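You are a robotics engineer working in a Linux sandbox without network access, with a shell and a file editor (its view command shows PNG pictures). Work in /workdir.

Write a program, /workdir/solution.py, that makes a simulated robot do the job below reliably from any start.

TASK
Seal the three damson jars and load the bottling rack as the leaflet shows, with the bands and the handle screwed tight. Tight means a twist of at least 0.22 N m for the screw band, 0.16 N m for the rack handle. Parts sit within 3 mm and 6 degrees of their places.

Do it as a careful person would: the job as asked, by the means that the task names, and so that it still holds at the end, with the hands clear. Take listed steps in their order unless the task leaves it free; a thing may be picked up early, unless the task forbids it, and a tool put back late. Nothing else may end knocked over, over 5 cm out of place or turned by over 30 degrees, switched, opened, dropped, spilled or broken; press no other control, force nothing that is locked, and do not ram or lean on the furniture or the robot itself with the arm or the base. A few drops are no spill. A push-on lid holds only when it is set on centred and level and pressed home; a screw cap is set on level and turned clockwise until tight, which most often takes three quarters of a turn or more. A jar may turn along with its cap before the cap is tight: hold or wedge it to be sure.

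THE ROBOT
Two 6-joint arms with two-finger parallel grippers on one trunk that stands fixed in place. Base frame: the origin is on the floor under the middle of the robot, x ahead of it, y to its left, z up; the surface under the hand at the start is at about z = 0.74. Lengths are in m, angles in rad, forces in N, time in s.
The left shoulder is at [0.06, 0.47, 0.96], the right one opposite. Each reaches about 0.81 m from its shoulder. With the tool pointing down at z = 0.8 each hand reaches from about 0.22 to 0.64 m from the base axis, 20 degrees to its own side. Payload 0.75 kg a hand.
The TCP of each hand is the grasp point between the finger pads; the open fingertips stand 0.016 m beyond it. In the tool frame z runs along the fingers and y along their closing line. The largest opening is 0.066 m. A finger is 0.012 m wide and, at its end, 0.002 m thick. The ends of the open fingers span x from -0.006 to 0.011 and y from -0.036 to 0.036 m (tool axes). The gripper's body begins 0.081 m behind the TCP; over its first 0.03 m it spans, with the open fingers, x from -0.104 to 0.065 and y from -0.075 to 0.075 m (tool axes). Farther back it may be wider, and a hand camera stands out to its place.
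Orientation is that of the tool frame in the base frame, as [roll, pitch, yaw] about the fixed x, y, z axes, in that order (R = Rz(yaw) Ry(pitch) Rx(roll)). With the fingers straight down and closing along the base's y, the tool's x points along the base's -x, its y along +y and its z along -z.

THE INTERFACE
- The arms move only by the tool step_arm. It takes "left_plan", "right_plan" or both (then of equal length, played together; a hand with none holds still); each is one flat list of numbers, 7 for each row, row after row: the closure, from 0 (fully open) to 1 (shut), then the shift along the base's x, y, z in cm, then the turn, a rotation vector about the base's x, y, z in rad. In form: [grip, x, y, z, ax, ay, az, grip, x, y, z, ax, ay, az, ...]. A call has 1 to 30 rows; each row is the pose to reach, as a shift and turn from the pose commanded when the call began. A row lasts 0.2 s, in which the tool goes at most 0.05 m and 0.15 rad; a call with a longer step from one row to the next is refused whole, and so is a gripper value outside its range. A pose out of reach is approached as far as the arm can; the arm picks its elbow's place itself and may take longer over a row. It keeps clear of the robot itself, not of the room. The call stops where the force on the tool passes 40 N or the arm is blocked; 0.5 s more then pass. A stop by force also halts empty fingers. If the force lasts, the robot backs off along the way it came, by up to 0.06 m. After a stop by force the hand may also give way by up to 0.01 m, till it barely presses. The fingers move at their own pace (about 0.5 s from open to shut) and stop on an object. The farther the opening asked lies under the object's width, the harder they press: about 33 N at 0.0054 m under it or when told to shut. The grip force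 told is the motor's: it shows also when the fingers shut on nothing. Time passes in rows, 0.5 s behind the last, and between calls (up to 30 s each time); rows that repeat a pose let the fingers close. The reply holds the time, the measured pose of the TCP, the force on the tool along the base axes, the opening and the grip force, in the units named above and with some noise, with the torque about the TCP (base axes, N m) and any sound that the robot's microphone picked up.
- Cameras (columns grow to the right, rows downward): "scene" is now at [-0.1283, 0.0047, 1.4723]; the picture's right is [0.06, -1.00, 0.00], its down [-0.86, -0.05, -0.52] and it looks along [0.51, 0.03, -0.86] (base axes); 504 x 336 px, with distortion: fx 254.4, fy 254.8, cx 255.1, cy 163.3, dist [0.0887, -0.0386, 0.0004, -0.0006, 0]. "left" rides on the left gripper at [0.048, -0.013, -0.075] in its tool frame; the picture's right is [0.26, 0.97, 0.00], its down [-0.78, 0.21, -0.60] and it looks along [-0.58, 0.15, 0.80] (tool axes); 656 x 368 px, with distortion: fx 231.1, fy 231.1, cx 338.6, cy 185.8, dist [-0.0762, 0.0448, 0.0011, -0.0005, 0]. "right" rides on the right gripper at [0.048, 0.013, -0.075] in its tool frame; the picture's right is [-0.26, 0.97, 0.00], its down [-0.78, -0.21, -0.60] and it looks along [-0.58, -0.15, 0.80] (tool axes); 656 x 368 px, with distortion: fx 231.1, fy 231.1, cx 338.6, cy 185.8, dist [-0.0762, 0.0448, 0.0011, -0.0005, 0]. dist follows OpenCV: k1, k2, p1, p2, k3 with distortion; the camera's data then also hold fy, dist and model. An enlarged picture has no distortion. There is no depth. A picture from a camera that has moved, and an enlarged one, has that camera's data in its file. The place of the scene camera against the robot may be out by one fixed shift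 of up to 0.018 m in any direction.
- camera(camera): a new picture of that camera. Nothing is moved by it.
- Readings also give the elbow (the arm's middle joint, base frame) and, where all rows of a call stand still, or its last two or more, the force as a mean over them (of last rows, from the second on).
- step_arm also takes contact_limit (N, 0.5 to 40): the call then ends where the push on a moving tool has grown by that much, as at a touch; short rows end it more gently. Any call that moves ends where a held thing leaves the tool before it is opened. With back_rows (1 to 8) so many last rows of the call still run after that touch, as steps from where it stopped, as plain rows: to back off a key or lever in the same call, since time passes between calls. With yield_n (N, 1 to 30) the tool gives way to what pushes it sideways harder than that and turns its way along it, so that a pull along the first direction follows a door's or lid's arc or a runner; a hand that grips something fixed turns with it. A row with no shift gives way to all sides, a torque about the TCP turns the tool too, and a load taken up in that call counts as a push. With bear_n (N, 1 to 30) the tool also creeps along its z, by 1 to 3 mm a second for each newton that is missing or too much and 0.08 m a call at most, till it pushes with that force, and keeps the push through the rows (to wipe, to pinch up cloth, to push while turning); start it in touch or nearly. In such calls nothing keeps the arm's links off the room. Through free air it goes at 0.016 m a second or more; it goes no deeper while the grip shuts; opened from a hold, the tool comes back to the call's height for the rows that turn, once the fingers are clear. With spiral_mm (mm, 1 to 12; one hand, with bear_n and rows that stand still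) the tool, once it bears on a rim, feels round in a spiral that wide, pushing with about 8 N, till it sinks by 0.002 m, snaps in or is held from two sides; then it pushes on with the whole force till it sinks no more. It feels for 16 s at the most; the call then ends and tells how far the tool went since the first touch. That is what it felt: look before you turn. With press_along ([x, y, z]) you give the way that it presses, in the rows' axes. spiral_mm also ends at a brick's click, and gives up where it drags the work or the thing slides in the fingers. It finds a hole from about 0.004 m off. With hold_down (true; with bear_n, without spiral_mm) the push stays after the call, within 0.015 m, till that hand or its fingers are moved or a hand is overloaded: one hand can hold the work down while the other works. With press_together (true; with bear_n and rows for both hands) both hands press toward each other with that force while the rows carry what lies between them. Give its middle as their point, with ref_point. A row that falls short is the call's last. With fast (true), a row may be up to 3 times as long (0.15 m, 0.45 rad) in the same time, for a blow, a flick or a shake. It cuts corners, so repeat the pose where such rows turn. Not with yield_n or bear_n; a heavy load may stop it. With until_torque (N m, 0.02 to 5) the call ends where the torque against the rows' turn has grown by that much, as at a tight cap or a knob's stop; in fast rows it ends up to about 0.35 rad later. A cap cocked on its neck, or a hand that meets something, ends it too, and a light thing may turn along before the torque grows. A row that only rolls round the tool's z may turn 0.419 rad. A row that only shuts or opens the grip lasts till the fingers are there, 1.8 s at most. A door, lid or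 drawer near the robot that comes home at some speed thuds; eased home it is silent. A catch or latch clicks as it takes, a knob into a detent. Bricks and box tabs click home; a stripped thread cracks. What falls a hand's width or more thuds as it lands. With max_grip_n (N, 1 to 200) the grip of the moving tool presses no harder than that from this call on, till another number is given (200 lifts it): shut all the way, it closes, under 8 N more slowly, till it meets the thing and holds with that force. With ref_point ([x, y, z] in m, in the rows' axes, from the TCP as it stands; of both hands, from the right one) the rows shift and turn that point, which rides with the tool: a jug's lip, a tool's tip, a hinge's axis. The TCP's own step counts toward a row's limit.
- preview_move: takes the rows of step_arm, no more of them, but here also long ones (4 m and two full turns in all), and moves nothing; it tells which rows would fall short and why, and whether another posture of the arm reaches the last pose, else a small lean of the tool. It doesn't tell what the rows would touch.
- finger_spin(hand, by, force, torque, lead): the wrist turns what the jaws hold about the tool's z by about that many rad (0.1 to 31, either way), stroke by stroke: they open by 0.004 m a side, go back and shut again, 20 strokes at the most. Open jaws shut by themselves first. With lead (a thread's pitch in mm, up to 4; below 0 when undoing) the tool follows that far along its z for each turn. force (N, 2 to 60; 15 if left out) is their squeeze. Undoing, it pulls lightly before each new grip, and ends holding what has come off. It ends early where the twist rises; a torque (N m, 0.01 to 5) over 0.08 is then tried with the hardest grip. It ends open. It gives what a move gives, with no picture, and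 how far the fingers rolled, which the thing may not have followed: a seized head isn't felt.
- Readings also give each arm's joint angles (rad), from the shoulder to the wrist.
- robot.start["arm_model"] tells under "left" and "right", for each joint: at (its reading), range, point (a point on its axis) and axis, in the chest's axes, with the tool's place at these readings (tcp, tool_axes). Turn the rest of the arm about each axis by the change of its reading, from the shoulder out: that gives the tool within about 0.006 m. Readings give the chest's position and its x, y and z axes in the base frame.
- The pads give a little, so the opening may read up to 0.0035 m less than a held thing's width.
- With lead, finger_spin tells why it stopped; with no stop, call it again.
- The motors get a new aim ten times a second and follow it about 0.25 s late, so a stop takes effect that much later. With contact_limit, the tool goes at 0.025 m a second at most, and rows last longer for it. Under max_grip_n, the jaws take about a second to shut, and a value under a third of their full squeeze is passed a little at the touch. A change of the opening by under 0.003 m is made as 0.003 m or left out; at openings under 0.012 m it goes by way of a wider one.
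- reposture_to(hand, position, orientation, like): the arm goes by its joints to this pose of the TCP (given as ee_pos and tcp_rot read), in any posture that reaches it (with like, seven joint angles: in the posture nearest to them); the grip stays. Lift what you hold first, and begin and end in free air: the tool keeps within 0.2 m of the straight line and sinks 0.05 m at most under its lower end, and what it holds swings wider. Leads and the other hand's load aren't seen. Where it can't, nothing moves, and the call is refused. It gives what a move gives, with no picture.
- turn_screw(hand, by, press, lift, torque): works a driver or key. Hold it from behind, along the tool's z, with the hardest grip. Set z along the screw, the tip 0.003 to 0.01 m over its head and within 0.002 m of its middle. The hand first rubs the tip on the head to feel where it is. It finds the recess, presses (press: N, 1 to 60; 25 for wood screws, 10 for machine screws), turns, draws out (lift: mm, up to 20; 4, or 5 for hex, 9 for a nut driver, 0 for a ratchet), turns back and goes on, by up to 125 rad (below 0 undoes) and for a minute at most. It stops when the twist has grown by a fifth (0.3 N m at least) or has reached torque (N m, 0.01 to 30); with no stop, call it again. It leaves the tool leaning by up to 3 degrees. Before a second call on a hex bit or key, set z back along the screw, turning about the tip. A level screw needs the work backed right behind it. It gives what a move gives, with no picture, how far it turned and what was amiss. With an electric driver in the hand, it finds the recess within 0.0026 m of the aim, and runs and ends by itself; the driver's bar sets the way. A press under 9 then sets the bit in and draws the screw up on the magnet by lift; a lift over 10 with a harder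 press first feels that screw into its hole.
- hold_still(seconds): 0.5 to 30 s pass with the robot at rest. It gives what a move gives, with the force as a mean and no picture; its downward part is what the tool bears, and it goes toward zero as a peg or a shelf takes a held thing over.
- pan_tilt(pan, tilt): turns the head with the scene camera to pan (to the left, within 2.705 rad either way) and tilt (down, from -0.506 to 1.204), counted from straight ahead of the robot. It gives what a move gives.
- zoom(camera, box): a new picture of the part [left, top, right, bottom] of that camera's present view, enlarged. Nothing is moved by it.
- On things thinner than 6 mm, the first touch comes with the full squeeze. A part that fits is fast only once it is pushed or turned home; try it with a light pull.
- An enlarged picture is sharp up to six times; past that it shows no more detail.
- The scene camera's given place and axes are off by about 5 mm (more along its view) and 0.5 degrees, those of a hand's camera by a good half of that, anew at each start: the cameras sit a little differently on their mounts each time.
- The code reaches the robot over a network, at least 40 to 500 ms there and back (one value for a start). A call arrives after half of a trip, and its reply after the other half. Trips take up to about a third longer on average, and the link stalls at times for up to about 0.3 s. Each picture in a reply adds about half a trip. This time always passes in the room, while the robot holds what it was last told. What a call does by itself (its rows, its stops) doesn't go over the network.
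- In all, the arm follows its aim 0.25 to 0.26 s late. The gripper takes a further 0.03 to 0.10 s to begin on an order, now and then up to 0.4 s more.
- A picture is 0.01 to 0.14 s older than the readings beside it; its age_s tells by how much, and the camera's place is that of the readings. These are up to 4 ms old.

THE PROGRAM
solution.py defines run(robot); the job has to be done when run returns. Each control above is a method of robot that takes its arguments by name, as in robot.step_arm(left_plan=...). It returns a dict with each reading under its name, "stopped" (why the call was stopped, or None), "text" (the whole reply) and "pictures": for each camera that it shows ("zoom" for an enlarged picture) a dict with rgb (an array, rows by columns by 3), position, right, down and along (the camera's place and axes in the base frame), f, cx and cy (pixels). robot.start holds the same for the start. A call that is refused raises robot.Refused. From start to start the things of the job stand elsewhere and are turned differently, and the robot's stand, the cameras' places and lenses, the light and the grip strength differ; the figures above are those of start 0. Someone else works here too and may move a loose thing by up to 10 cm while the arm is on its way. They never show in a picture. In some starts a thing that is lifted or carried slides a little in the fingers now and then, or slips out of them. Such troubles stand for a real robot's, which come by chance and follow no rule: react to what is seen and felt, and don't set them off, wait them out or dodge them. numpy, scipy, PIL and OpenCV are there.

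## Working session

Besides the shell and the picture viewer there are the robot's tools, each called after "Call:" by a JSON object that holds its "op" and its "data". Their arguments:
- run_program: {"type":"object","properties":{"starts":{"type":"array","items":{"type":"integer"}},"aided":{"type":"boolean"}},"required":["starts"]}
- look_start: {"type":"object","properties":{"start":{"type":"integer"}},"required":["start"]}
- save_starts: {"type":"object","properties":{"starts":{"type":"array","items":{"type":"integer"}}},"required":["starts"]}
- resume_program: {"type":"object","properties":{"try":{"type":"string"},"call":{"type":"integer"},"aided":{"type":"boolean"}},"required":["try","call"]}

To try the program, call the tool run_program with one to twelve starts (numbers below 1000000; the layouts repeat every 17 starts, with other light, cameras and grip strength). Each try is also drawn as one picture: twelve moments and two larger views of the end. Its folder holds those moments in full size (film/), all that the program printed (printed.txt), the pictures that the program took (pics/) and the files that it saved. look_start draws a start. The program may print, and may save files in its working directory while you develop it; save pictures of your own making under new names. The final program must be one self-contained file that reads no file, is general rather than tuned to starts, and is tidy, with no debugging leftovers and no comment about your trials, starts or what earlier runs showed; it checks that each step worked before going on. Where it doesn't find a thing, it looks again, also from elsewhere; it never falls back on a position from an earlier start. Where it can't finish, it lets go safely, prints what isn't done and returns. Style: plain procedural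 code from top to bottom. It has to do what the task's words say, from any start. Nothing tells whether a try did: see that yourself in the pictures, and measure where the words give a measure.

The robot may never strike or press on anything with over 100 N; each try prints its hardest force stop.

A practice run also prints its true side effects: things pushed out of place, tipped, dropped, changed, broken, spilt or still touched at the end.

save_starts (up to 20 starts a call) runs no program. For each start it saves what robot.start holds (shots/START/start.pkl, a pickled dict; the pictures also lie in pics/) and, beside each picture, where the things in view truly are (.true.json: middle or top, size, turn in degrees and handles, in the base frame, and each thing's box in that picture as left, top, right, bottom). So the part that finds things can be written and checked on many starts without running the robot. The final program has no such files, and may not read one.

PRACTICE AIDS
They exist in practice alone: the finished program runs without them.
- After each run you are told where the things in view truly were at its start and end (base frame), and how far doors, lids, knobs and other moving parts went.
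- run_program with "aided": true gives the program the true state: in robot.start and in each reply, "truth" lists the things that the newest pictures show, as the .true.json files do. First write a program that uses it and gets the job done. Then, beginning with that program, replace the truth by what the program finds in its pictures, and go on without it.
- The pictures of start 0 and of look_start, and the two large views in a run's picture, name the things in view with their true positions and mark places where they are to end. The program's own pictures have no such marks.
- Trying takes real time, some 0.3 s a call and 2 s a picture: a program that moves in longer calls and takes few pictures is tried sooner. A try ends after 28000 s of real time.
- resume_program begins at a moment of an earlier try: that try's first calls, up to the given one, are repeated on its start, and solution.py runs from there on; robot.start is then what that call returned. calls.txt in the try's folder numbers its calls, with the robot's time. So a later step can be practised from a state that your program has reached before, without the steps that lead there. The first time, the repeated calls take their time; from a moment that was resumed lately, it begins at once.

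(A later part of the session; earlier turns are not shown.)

View /workdir/tmp/a.png

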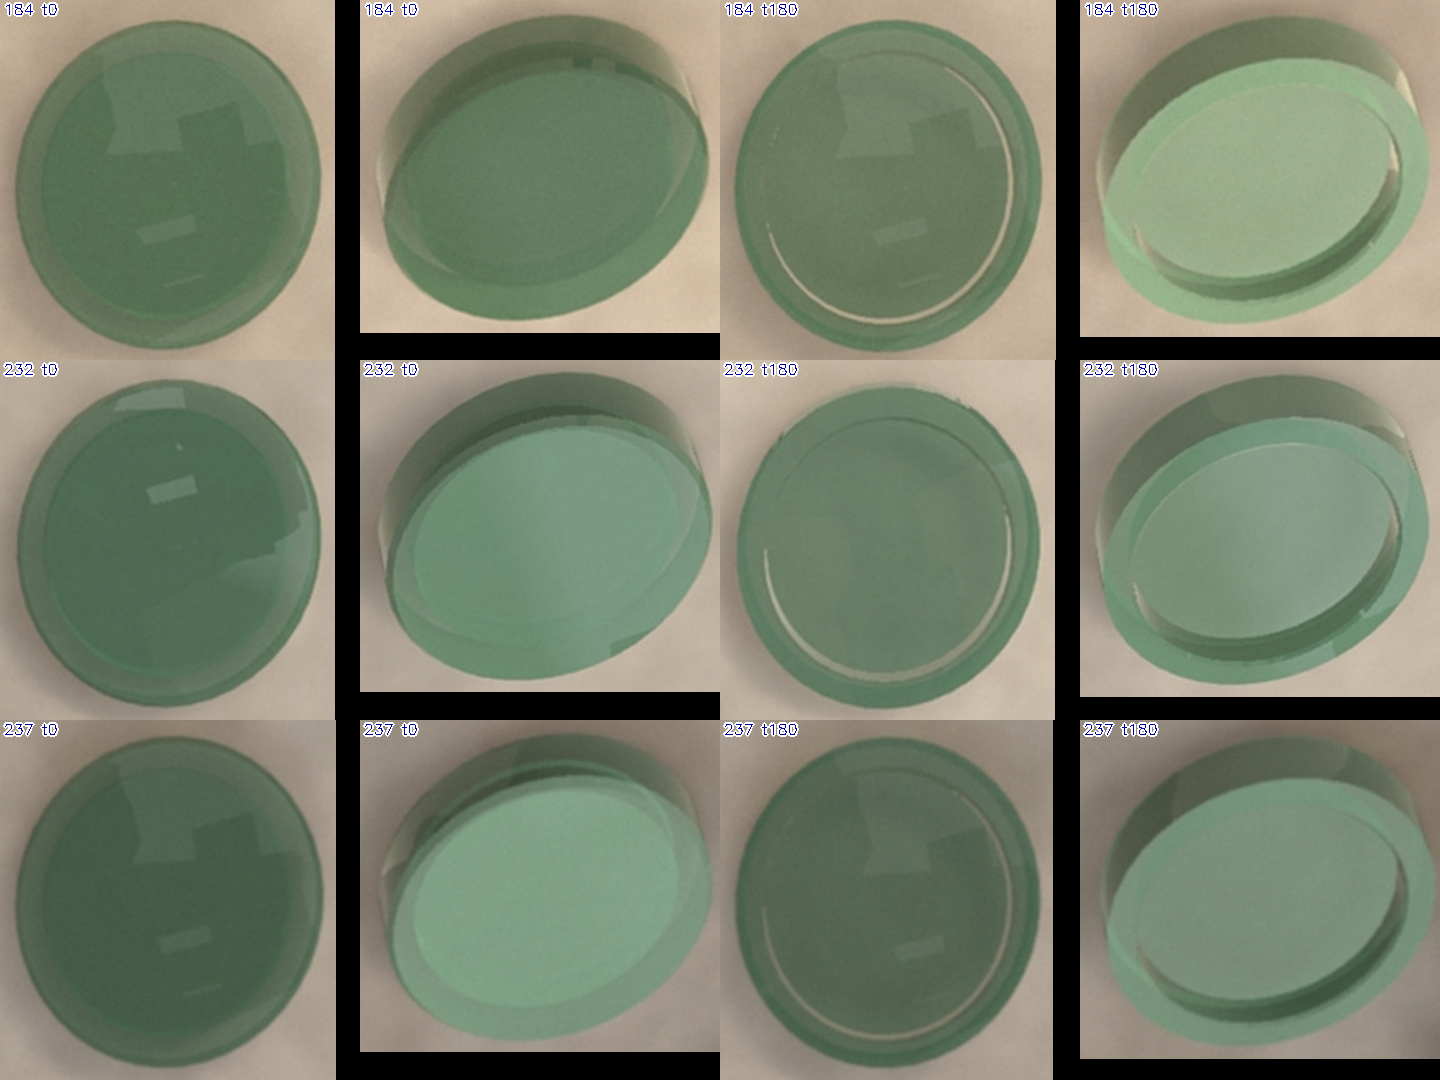

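```bash
cd /workdir; wc -l src/*.py; cat tmp/lids.py; cat src/g_find.py
```

```text
   181 src/a_core.py
   308 src/c_vision.py
   187 src/d_motion.py
   167 src/e_space.py
   197 src/f_look.py
    67 src/g_cups.py
   410 src/g_find.py
   285 src/h_plan.py
   284 src/i_hands.py
   387 src/j_steps.py
    96 src/k_main.py
  2569 total
exec(open('/workdir/dev/vis.py').read())
import re
data=[]
for run in sorted(glob.glob('/workdir/runs/056_*')):
    L=pickle.load(open(run+'/log.pkl','rb')); txt=open(run+'/debug.txt').read()
    for m in re.finditer(r'inspect v(\d+) lid True .* t(\d+)\n',txt):
        i,t=int(m.group(1)),int(m.group(2))
        if t in(0,180):
            pose=L['views'][i]['fits'][-1]['fit']['pose']; c=middle('lid',pose); a=pose[1][:,2]*np.sign(pose[1][2,2])
            data.append((run[-3:],t,[L['views'][i],L['views'][i+1]],(c-a*HEIGHT['lid']/2,swing(UP,a))))
pickle.dump(data,open('/workdir/tmp/lids.pkl','wb'))
ims=[];lab=[]
for run,t,vs,pose in data:
    if t==180 or not any(l.startswith(run+' t0') for l in lab):
        for d in vs: ims.append(crop(mkview(d),[('lid',pose)],size=360,pad=8,gamma=1,dots=False)); lab.append(f'{run} t{t}')
sheet(ims,cols=4,labels=lab)


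# ---------------------------------------------------------------- finding things on the table

COUNT = {"jar": 3, "handle": 1, "band": 3, "lid": 3, "ring": 3, "thermometer": 1}
# What gives a part away: how high up its axis that lies (mm), its radius (mm), the least share of that disc that shows
# it, and how far (mm) the part may then be from there.
CLUE = {"rack": (20, 70, 0.05, 50), "jar": (46, 28, 0.2, 32), "handle": (115, 17, 0.4, 14), "band": (11, 28, 0.1, 24),
        "lid": (5, 24, 0.15, 22), "ring": (1, 26, 0.05, 24), "thermometer": (70, 30, 0.04, 38)}
# The tilts (degrees) in which those may lie that do not simply stand.
TILTS = {"ring": (0, 15, 30, 45, 60, 75), "handle": (0, 70, 80, 90, 100, 110),
         "thermometer": (0, 55, 67, 78, 92, 106, 125, 145, 163, 180)}
FALLEN = {"jar": (70, 90, 110), "lid": (90, 180), "band": (90, 180)}  # and those of parts that have fallen over


def mask_robot(view):
    """Mask what the robot's deck and arms cover."""
    rows, cols = view["mask"].shape
    u, v = (np.arange(cols) - view["cx"]) / view["fx"], (np.arange(rows)[:, None] - view["cy"]) / view["fy"]
    eye, R = view["pose"]
    ahead, down = R[0, 0] * u + R[0, 1] * v + R[0, 2], -(R[2, 0] * u + R[2, 1] * v + R[2, 2])
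    edge = DECK[0][0] + DECK[1] + 0.004
    for z in (edge[2], TABLE):
        view["mask"] |= (eye[0] - edge[0]) * down + (eye[2] - z) * ahead < 0
    mask = np.uint8(view["mask"])
    for hand in () if "tool" in view else SIDE:
        for *centre, radius in arm_spheres(hand, ARM[hand]["q"], tool_spheres(hand)):
            pixel = np.clip(project(view, centre), -9e3, 9e3).astype(int).tolist()
            cv2.circle(mask, pixel, int((1.2 * radius + 0.015) / pixel_size(view, np.array(centre))), 1, -1)
    view["mask"] = mask > 0


def colours(view):
    """For each thing that has a colour of its own, where the view shows it; the table, cooler than wood, is the measure."""
    if "colours" not in view:
        pixels = project(view, table_grid(0.01))
        bare = in_view(dict(view, mask=view["mask"] | silhouette(view, others_than(), 0.003)), pixels)
        table = sample(view["log"], pixels)[bare if bare.sum() > 10 else in_view(view, pixels)]
        warmth = table[:, 0] - table[:, 2]
        table = np.median(table[np.abs(warmth - np.sort(warmth)[len(warmth) // 4]) < 0.1], axis=0)
        r, g, b = np.moveaxis(view["log"] - table, 2, 0)
        red, yellow, dark = r - g, g - b, r + g + b < -2.4
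        view["colours"] = {"ring": (red > 0.45) & (yellow > 0.15), "band": (red < 0.35) & (yellow > 0.52),
                           "lid": (red < -0.12) & (red - 0.6 * yellow < -0.14) & ~dark,
                           "jar": dark & (red - yellow > 0.08) & (yellow < 0.1),
                           "handle": dark & (red - yellow < 0.08) & (yellow < 0.1),
                           "wood": (red > 0.1) & (red < 0.4) & (yellow > 0.16) & (yellow < 0.5)}
    return view["colours"]


def silhouette(view, parts, grow=0.0):
    """The pixels that the parts (kind and pose) cover, with a margin in m."""
    mask = np.zeros(view["mask"].shape, np.uint8)
    circle = np.array([heading(a) for a in np.arange(16) * np.pi / 8])
    for kind, (p, R) in parts:
        for x, y, _, r_out, z0, z1, _ in SHAPE[kind]:
            rims = p + np.vstack([[x, y, z] + (r_out + grow) * circle for z in (z0 - grow, z1 + grow)]) @ R.T
            if ((rims - view["pose"][0]) @ view["pose"][1][:, 2]).min() > 0.02:
                cv2.fillConvexPoly(mask, cv2.convexHull(np.clip(project(view, rims), -9e3, 9e3).astype(np.int32)), 1)
    return mask > 0


def known(*kinds):
    return [(part["kind"], part["pose"]) for part in WORLD["parts"] if part["kind"] in kinds and not part.get("hand")]


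def lattice(x, y, z):
    return np.stack(np.meshgrid(x, y, z), -1).reshape(-1, 3) / 1e3


def scan(view, evidence, on, off, yaws, ahead=0.0):
    """The place and turn on the table where a thing's points `on` see most evidence and `off` least, and how well."""
    points, weights = np.vstack([on, off]), np.r_[np.full(len(on), 1 / len(on)), np.full(len(off), -1 / len(off))]
    places = table_grid(0.01).reshape(-1, 3) + [ahead, 0, 0]
    for blur in (6, 2):
        image, tried = cv2.GaussianBlur(np.float32(evidence & ~view["mask"]), (0, 0), blur), []
        for yaw in yaws:
            scores = sample(image, project(view, places[:, None] + points @ rz(yaw).T)) @ weights
            tried.append((scores.max(), yaw, places[scores.argmax()]))
        score, yaw, place = max(tried, key=lambda trial: trial[0])
        places = place + lattice(np.arange(-14, 15, 2), np.arange(-14, 15, 2), 0)
        yaws = yaw + np.radians(np.arange(-8, 8.1, 1))
    return (place, rz(yaw)), score


def boxes(pose, *spans):
    """Boxes (pose and half size) from their corners in mm in a thing's frame."""
    return [(compose(pose, (np.add(low, high) / 2e3, EYE)), np.subtract(high, low) / 2e3) for low, high in spans]


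def mask_leaflet(view):
    """Mask the leaflet, whose drawings look like parts, but not the jars that stand in front of it."""
    for (p, R), half in WORLD["boxes"].get("leaflet", ())[:1]:
        face = p + (half + 0.004) * lattice(-1e3, [-1e3, 1e3], np.linspace(-1e3, 1e3, 9)) @ R.T
        face = face[(face - view["pose"][0]) @ view["pose"][1][:, 2] > 0.02]
        if len(face):
            hull = cv2.convexHull(np.clip(project(view, face), -9e3, 9e3).astype(np.int32))
            sheet = cv2.fillConvexPoly(np.zeros(view["mask"].shape, np.uint8), hull, 1) > 0
            n = int(0.01 / pixel_size(view, p)) | 1
            dark = np.uint8(colours(view)["jar"] | colours(view)["handle"])
            blobs = cv2.connectedComponents(cv2.morphologyEx(dark, cv2.MORPH_OPEN, np.ones((n, n), np.uint8)))[1]
            standing = np.uint8(np.isin(blobs, blobs[~sheet & (blobs > 0)]))
< truncated lines 182-208 >
...), *others)
            rim = project(view, pose[0] + rims[1] @ pose[1].T).astype(np.int32)
            wood = cv2.fillConvexPoly(np.uint8(wood), cv2.convexHull(rim), 0) > 0


def unexplained(view):
    """The view without the coloured things and the edges of all that is known: what is left is bare metal."""
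    coloured = np.uint8(sum(colours(view)[kind] for kind in ("ring", "band", "lid", "wood")) > 0)
    mask = cv2.erode(coloured, np.ones((5, 5), np.uint8))
    for kind, pose in known("rack", "lid", "ring"):
        for pixel in seen_edges(view, kind, pose, spacing=2.0)[1]:
            cv2.circle(mask, np.clip(pixel, -9e3, 9e3).astype(int).tolist(), 3, 1, -1)
    plain = {key: value for key, value in view.items() if isinstance(key, str)}
    return dict(plain, mask=view["mask"] | (mask > 0) | silhouette(view, known("jar", "handle", "band"), 0.002))


def clues(view, kind):
    """Places that look as if a part of this kind, not known yet, might be there; the best first."""
    along, radius, least, reach = np.array(CLUE[kind]) / [1e3, 1e3, 1, 1e3]
    if kind in colours(view):
        others = known("jar", "band", "handle") if kind == "handle" else known(kind)
        evidence = np.float32(colours(view)[kind] & ~silhouette(view, others, 0.004))
    else:
        evidence = np.linalg.norm(edge_field(view, None, 1.5), axis=2)
    grid = table_grid(0.002, min(along, radius))
    pixels = project(view, grid)
    share = cv2.GaussianBlur(sample(evidence, pixels) * in_view(view, pixels), (0, 0), 0.6 * radius / 0.002)
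    places = []
    while share.max() > least and len(places) < (10 if kind in colours(view) else 24):
        row, col = np.unravel_index(share.argmax(), share.shape)
        cv2.circle(share, (int(col), int(row)), int(max(1.2 * reach, 1.4 * radius) / 0.002), 0, -1)
        places.append(grid[row, col])
    return places


def attitudes(kind, fallen):
    """The turns of a part that are worth trying."""
    if kind == "rack":
        return [rz(a) for a in np.radians(np.arange(0, 120, 8))]
    step = np.radians(30 if kind == "ring" else 10)
    return [rz(a) @ ry(tilt) for tilt in np.radians(FALLEN[kind] if fallen else TILTS.get(kind, (0,)))
            for a in np.linspace(0, 2 * np.pi, max(1, round(2 * np.pi * np.sin(tilt) ** 0.5 / step - 0.2)), endpoint=False)]


def resting(kind, R):
    """The height of a part's foot when it rests on the table, turned by R."""
    return TABLE - min(z * R[2, 2] - r * norm(R[:2, 2]) for _, _, _, r, z0, z1, _ in SHAPE[kind] for z in (z0, z1))


def best_shift(views, kind, pose, shifts, stride, covers):
    """The best match (score, pose) of a part after one of the shifts, which are a stride (m) apart."""
    score = 0
    for view in views:
        pixels = max(1.0, stride / pixel_size(view, middle(kind, pose)))
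        score += match_shifts(view, [(kind, pose)], shifts, float(f"{pixels:.1g}"), covers, 1.3 * max(pixels, 3.0))
    return score.max() / len(views), shifted(pose, shifts[score.argmax()])


def hunt(views, kind, fallen, place, reach, lifts, covers):
    """Try a part in all attitudes round a place, this high (mm) over resting; gives the matches, the best first."""
    steps, found = np.linspace(-1e3 * reach, 1e3 * reach, 19), []
    shifts, ray = lattice(steps, steps, lifts), unit(place - views[0]["pose"][0])
    for R in attitudes(kind, fallen):
        clue = R[:, 2] * CLUE[kind][0] / 1e3
        foot = place + ray * (resting(kind, R) + clue[2] - place[2]) / ray[2] - clue
        score, pose = best_shift(views, kind, (foot, R), shifts, reach / 9, covers)
        found.append((score * (0.4 + norm(cross(ray, R[:, 2])) if kind == "thermometer" else 1), pose))
    return sorted(found, key=lambda match: -match[0])


def polish(views, kind, pose, reach, sway, covers):
    """Fit a part that may be off by reach (m) and may lean by sway (rad) in any direction."""
    while reach > 0.0012:
        steps, leans = np.linspace(-1e3 * reach, 1e3 * reach, 9), np.linspace(-1e3 * sway, 1e3 * sway, 5)
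        poses = [moved(pose, middle(kind, pose), np.r_[0, 0, 0, pose[1] @ lean]) for lean in lattice(leans, leans, 0)]
        pose = max((best_shift(views, kind, pose, lattice(steps, steps, steps), reach / 4, covers) for pose in poses),
                   key=lambda match: match[0])[1]
        reach, sway = 0.5 * reach, 0.5 * sway
    return align(views, [(kind, pose)], [0.003] * 3 + [0.05] * 3, 0.0, covers)


def quality(views, kind, fit, covers):
    """How convincing a fit is: the share of its edges that are found, less for the wrong colours inside them."""
    shares = []
    for view in views:
        inside = silhouette(view, [(kind, fit["pose"])]) & (~view["mask"] | lying(kind, fit["pose"]))
        if kind in colours(view):
            inside &= ~silhouette(view, covers)
            share = colours(view)[kind][inside & ~view["mask"]].sum() / (inside.sum() + 1)
            shares.append(share / (0.2 if kind in ("ring", "handle") else 0.4))
        else:
            shares.append(1.25 - 2 * sum(colour[inside].sum() for colour in colours(view).values()) / (inside.sum() + 1))
    axis = fit["pose"][1][:, 2]
    if kind == "ring":
        face_on = max(abs(unit(fit["centre"] - view["pose"][0]) @ axis) for view in views)
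        shares = np.minimum(shares, min(face_on / 0.3, 0.9 + 0.1 * axis[2] ** 8))
    return fit["good"] * min(1.0, np.mean(shares), fit["count"] / 40)


def candidates(view, kind, fallen=False):
    """Fits of a part to the view wherever it may be, the most convincing first."""
    covers = known("jar", "handle", "band", "thermometer") if kind in FLAT else known("jar")
    searched = unexplained(view) if kind == "thermometer" else view
    matches = [match for place in clues(searched, kind)
               for match in hunt([searched], kind, fallen, place, CLUE[kind][3] / 1e3, [0.0], covers)[:3]]
    if kind not in colours(view):
        matches = sorted(matches, key=lambda match: -match[0])[:15]
    height, sway = (0.004, 0.1) if kind in TILTS or fallen else (0.012, 0.03) if kind == "rack" else (0.0003, 0.002)
    spread = [0.01, 0.01, height, sway, sway, 0.1]
    fits = [align([view], [(kind, pose)], spread, 0.0, covers, CLUE[kind][3] / 1e4) for _, pose in matches]
    for fit in fits:
        fit["quality"] = quality([view], kind, fit, covers)
    return sorted(fits, key=lambda fit: -fit["quality"])


def plumbed(kind, pose):
    """A jar that seems to lean a little stands upright."""
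    return (middle(kind, pose) - HEIGHT[kind] / 2 * UP, EYE) if kind == "jar" and pose[1][2, 2] > 0.96 else pose


def inspect(part):
    """Look at a part that may lie in any way from two sides; tells whether it is there."""
    kind, views = part["kind"], []
    target = middle(kind, part["pose"])
    choices = [(hand, q, unit(camera_pose(hand, q)[0] - target)) for hand in SIDE if ARM[hand]["held"] is None
               for q in viewpoints(hand, target, 0.25, 0.115)]
    for _ in range(2 if choices else 0):
        hand, q, _ = min(choices, key=lambda c: posture_cost(c[1]) - 2 * c[2][2] - sum(
            6 * min(0.7, angle(c[2], view["pose"][0] - target)) + (view["hand"] == c[0]) for view in views))
        park(OTHER[hand])
        travel(hand, q)
        views.append(hand_view(hand, target + 1e3 * (HEIGHT[kind] / 2 + 0.04) * lattice([-1, 1], [-1, 1], 0)))
        mask_robot(views[-1])
    if not views:
        return False
    covers = [(other, pose) for other, pose in others_than(part) if other != "ring"]
    clue = part["pose"][0] + part["pose"][1][:, 2] * CLUE[kind][0] / 1e3
    poses = [part["pose"]] + [pose for fallen in {False, kind in ("lid", "band") or lying(kind, part["pose"])}
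                              for _, pose in hunt(views, kind, fallen, clue, 0.027, np.arange(0, 41, 4), covers)[:4]]
    fits = [polish(views, kind, pose, 0.007, 0.3 if kind in FLAT else 0.12, covers) for pose in poses]
    score, fit = max(((quality(views, kind, fit, covers), fit) for fit in fits), key=lambda pair: pair[0])
    part["pose"] = plumbed(kind, fit["pose"])
    return score > WORLD["strictness"] * (0.3 if kind in ("jar", "band") and not lying(kind, part["pose"]) else 0.4)


def missing(kind):
    return COUNT[kind] - sum(part["kind"] == kind for part in WORLD["parts"])


def laid_flat(view, pose):
    """A level ring lies on its rest or else on the table, which settles how far along the line of sight it is."""
    ray = pose[0] - view["pose"][0]
    high, low = (pose[0] + ray * (TABLE + z - pose[0][2]) / ray[2] for z in (0.018, 0.0))
    return high if gap_to_boxes(np.r_[high, 0][None], "ring rest") < 0.012 else low, EYE


def at_open_seat(view, kind, centre):
    """Whether what the view shows at this point may rather be a part that sits in a place thought to be empty."""
    eye = view["pose"][0]
    return any(norm(cross(unit(centre - eye), middle(kind, seat_of(kind, place)) - eye)) < 0.025 for place in open_places(kind))


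def gather(view, kind, wary, fallen=False):
    """Add the missing parts of a kind that this view shows; when wary, even those that should simply stand are inspected."""
    tried = [middle(kind, pose) for _, pose in known(kind)]
    for fit in candidates(view, kind, fallen) if missing(kind) else ():
        new = all(norm(fit["centre"] - centre) > 1.4 * RADIUS[kind] for centre in tried)
        likely = fit["quality"] > WORLD["strictness"] * (0.5 if kind in ("ring", "thermometer") else 0.33)
        if missing(kind) and new and likely and (fallen or not at_open_seat(view, kind, fit["centre"])):
            part = {"kind": kind, "pose": fit["pose"]}
            WORLD["parts"].append(part)
            tried.append(fit["centre"])
            if kind == "ring" and abs(fit["pose"][1][2, 2]) > 0.995 and not wary:
                part["pose"] = laid_flat(view, fit["pose"])
            elif (wary or kind in TILTS) and not inspect(part):
                forget(part)


def sweep():
    """Views from the hands over all of the table, beginning where the robot's deck hides it from the head."""
    for x in (0.27, 0.44, 0.61):
        for hand, y in (("left", 0.5), ("left", 0.22), ("right", -0.08), ("right", -0.38)):
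            target = np.array([x, y, TABLE])
            choices = viewpoints(hand, target, 0.32, 0.15, 400)
            if choices:
                park(OTHER[hand])
                travel(hand, min(choices, key=lambda q: norm(turn_of(tool_pose(hand, q)[1] @ DOWN.T) * [1, 0.6, 1.5])))
                view = hand_view(hand, target + lattice([-100, 100], [-150, 150], 0))
                mask_robot(view)
                mask_leaflet(view)
                yield view


def table_view():
    view = scene_view()
    view["pose"] = compose(WORLD.get("head error", (np.zeros(3), EYE)), view["pose"])
    mask_robot(view)
    WORLD["boxes"].pop("leaflet", None)
    find_leaflet(view)
    mask_leaflet(view)
    return view


def find_rack(view):
    """The rack's pose, from this view or else from the hands."""
    for view in itertools.chain([view], sweep()):
        fits = candidates(view, "rack")
        if fits and fits[0]["quality"] > (0.4 if "rack" in WORLD else 0.5):
            return levelled(fits[0]["pose"])
    raise RuntimeError("the rack is not found")


def fit_rack(view, spread, search, reach):
    """The rack's fit near where it is thought to be, or a clearly better one that has it dragged farther or turned."""
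    rack, wide = WORLD["rack"], np.array(spread) * [3, 3, 1, 1, 1, 7]
    best = fit = align([view], [("rack", levelled(rack["pose"]))], spread, search, covers_of(rack), reach)
    pose, count = rack["pose"], fit["count"]
    for search, roll in ((0.03, 0.2), (0.01, 0.08)):
        fit = align([view], [("rack", levelled(pose))], wide, search, covers_of(rack), reach, roll)
        pose, fit["good"] = fit["pose"], fit["good"] - 0.06
        best = fit if fit["good"] > best["good"] and fit["count"] > 0.7 * count else best
    return best


def get_bearings():
    """Find the rack, and by it learn the errors of both arms and of the head's camera."""
    WORLD["parts"], sightings = [], []
    WORLD["rack"] = rack = {"kind": "rack", "pose": find_rack(table_view()), "done": True}
    WORLD["parts"].append(rack)
    for hand in SIDE:
        calibrate_arm(hand, sightings)
    view = scene_view()
    mask_robot(view)
    fit = align([view], [("rack", rack["pose"])], [0.015] * 3 + [0.009] * 3, 0.04, reach=0.003)
    if fit["good"] < 0.5:
        raise RuntimeError("the head does not see the rack where the hands did")
    WORLD["head error"] = compose(rack["pose"], invert(fit["pose"]))


def gone(view, part):
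    """Whether a loose part is plainly no longer where it was."""
    kind, covers = part["kind"], others_than(part)
    shown = in_view(view, seen_edges(view, kind, part["pose"], covers)[1]).sum()
    fit = align([view], [(kind, part["pose"])], [0.005, 0.005, 0.0003] + [0.01] * 3, 0.008, covers)
    seen = quality([view], kind, fit, covers) > 0.35 and norm(fit["motion"][:3]) < 0.009
    return not seen and shown > 0.6 * len(seen_edges(view, kind, part["pose"])[1])


def survey(wary):
    """See from the head where the rack is, which parts have gone and where the missing ones are; gives that view."""
    view, rack = table_view(), WORLD["rack"]
    move_rack(levelled(rack["pose"]))
    fit = fit_rack(view, [0.005, 0.005, 0.001, 0.002, 0.002, 0.03], 0.015, 0.001)
    if fit["good"] < 0.45:
        p, R = find_rack(view)
        move_rack((p, max((R @ rz(k * 2 * np.pi / 3) for k in range(3)), key=lambda R: R[:, 0] @ rack["pose"][1][:, 0])))
    elif norm((fit["pose"][0] - rack["pose"][0])[:2]) > 0.003 or angle(fit["pose"][1][:, 0], rack["pose"][1][:, 0]) > 0.04:
        move_rack(levelled(fit["pose"]))
    find_stands(view)
    for part in loose():
        if at_open_seat(view, part["kind"], middle(part["kind"], part["pose"])) or gone(view, part):
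            forget(part)
    for kind in COUNT:
        gather(view, kind, wary)
    return view


def search_table(view, wary):
    """Look for the parts that the head's view has not given, also with the hands, and note how far the table reaches.

    A jar that is missing may have fallen over. After a search in vain, the next one settles for poorer matches.
    """
    if wary:
        gather(view, "jar", wary, True)
    for view in sweep() if any(missing(kind) for kind in COUNT) else ():
        for kind, fallen in [(kind, False) for kind in COUNT] + [("jar", True)] * wary:
            gather(view, kind, wary, fallen)
        if not any(missing(kind) for kind in COUNT):
            break
    WORLD["strictness"] = max(0.5, 0.8 * WORLD["strictness"]) if any(missing(kind) for kind in COUNT) else 1.0
    feet = [middle(*part) for part in others_than()] + [box[0][0] for spans in WORLD["boxes"].values() for box in spans]
    WORLD["table"] = cv2.convexHull(np.float32([*WORLD.get("table", ()), *np.array(feet)[:, :2]])).reshape(-1, 2)
```

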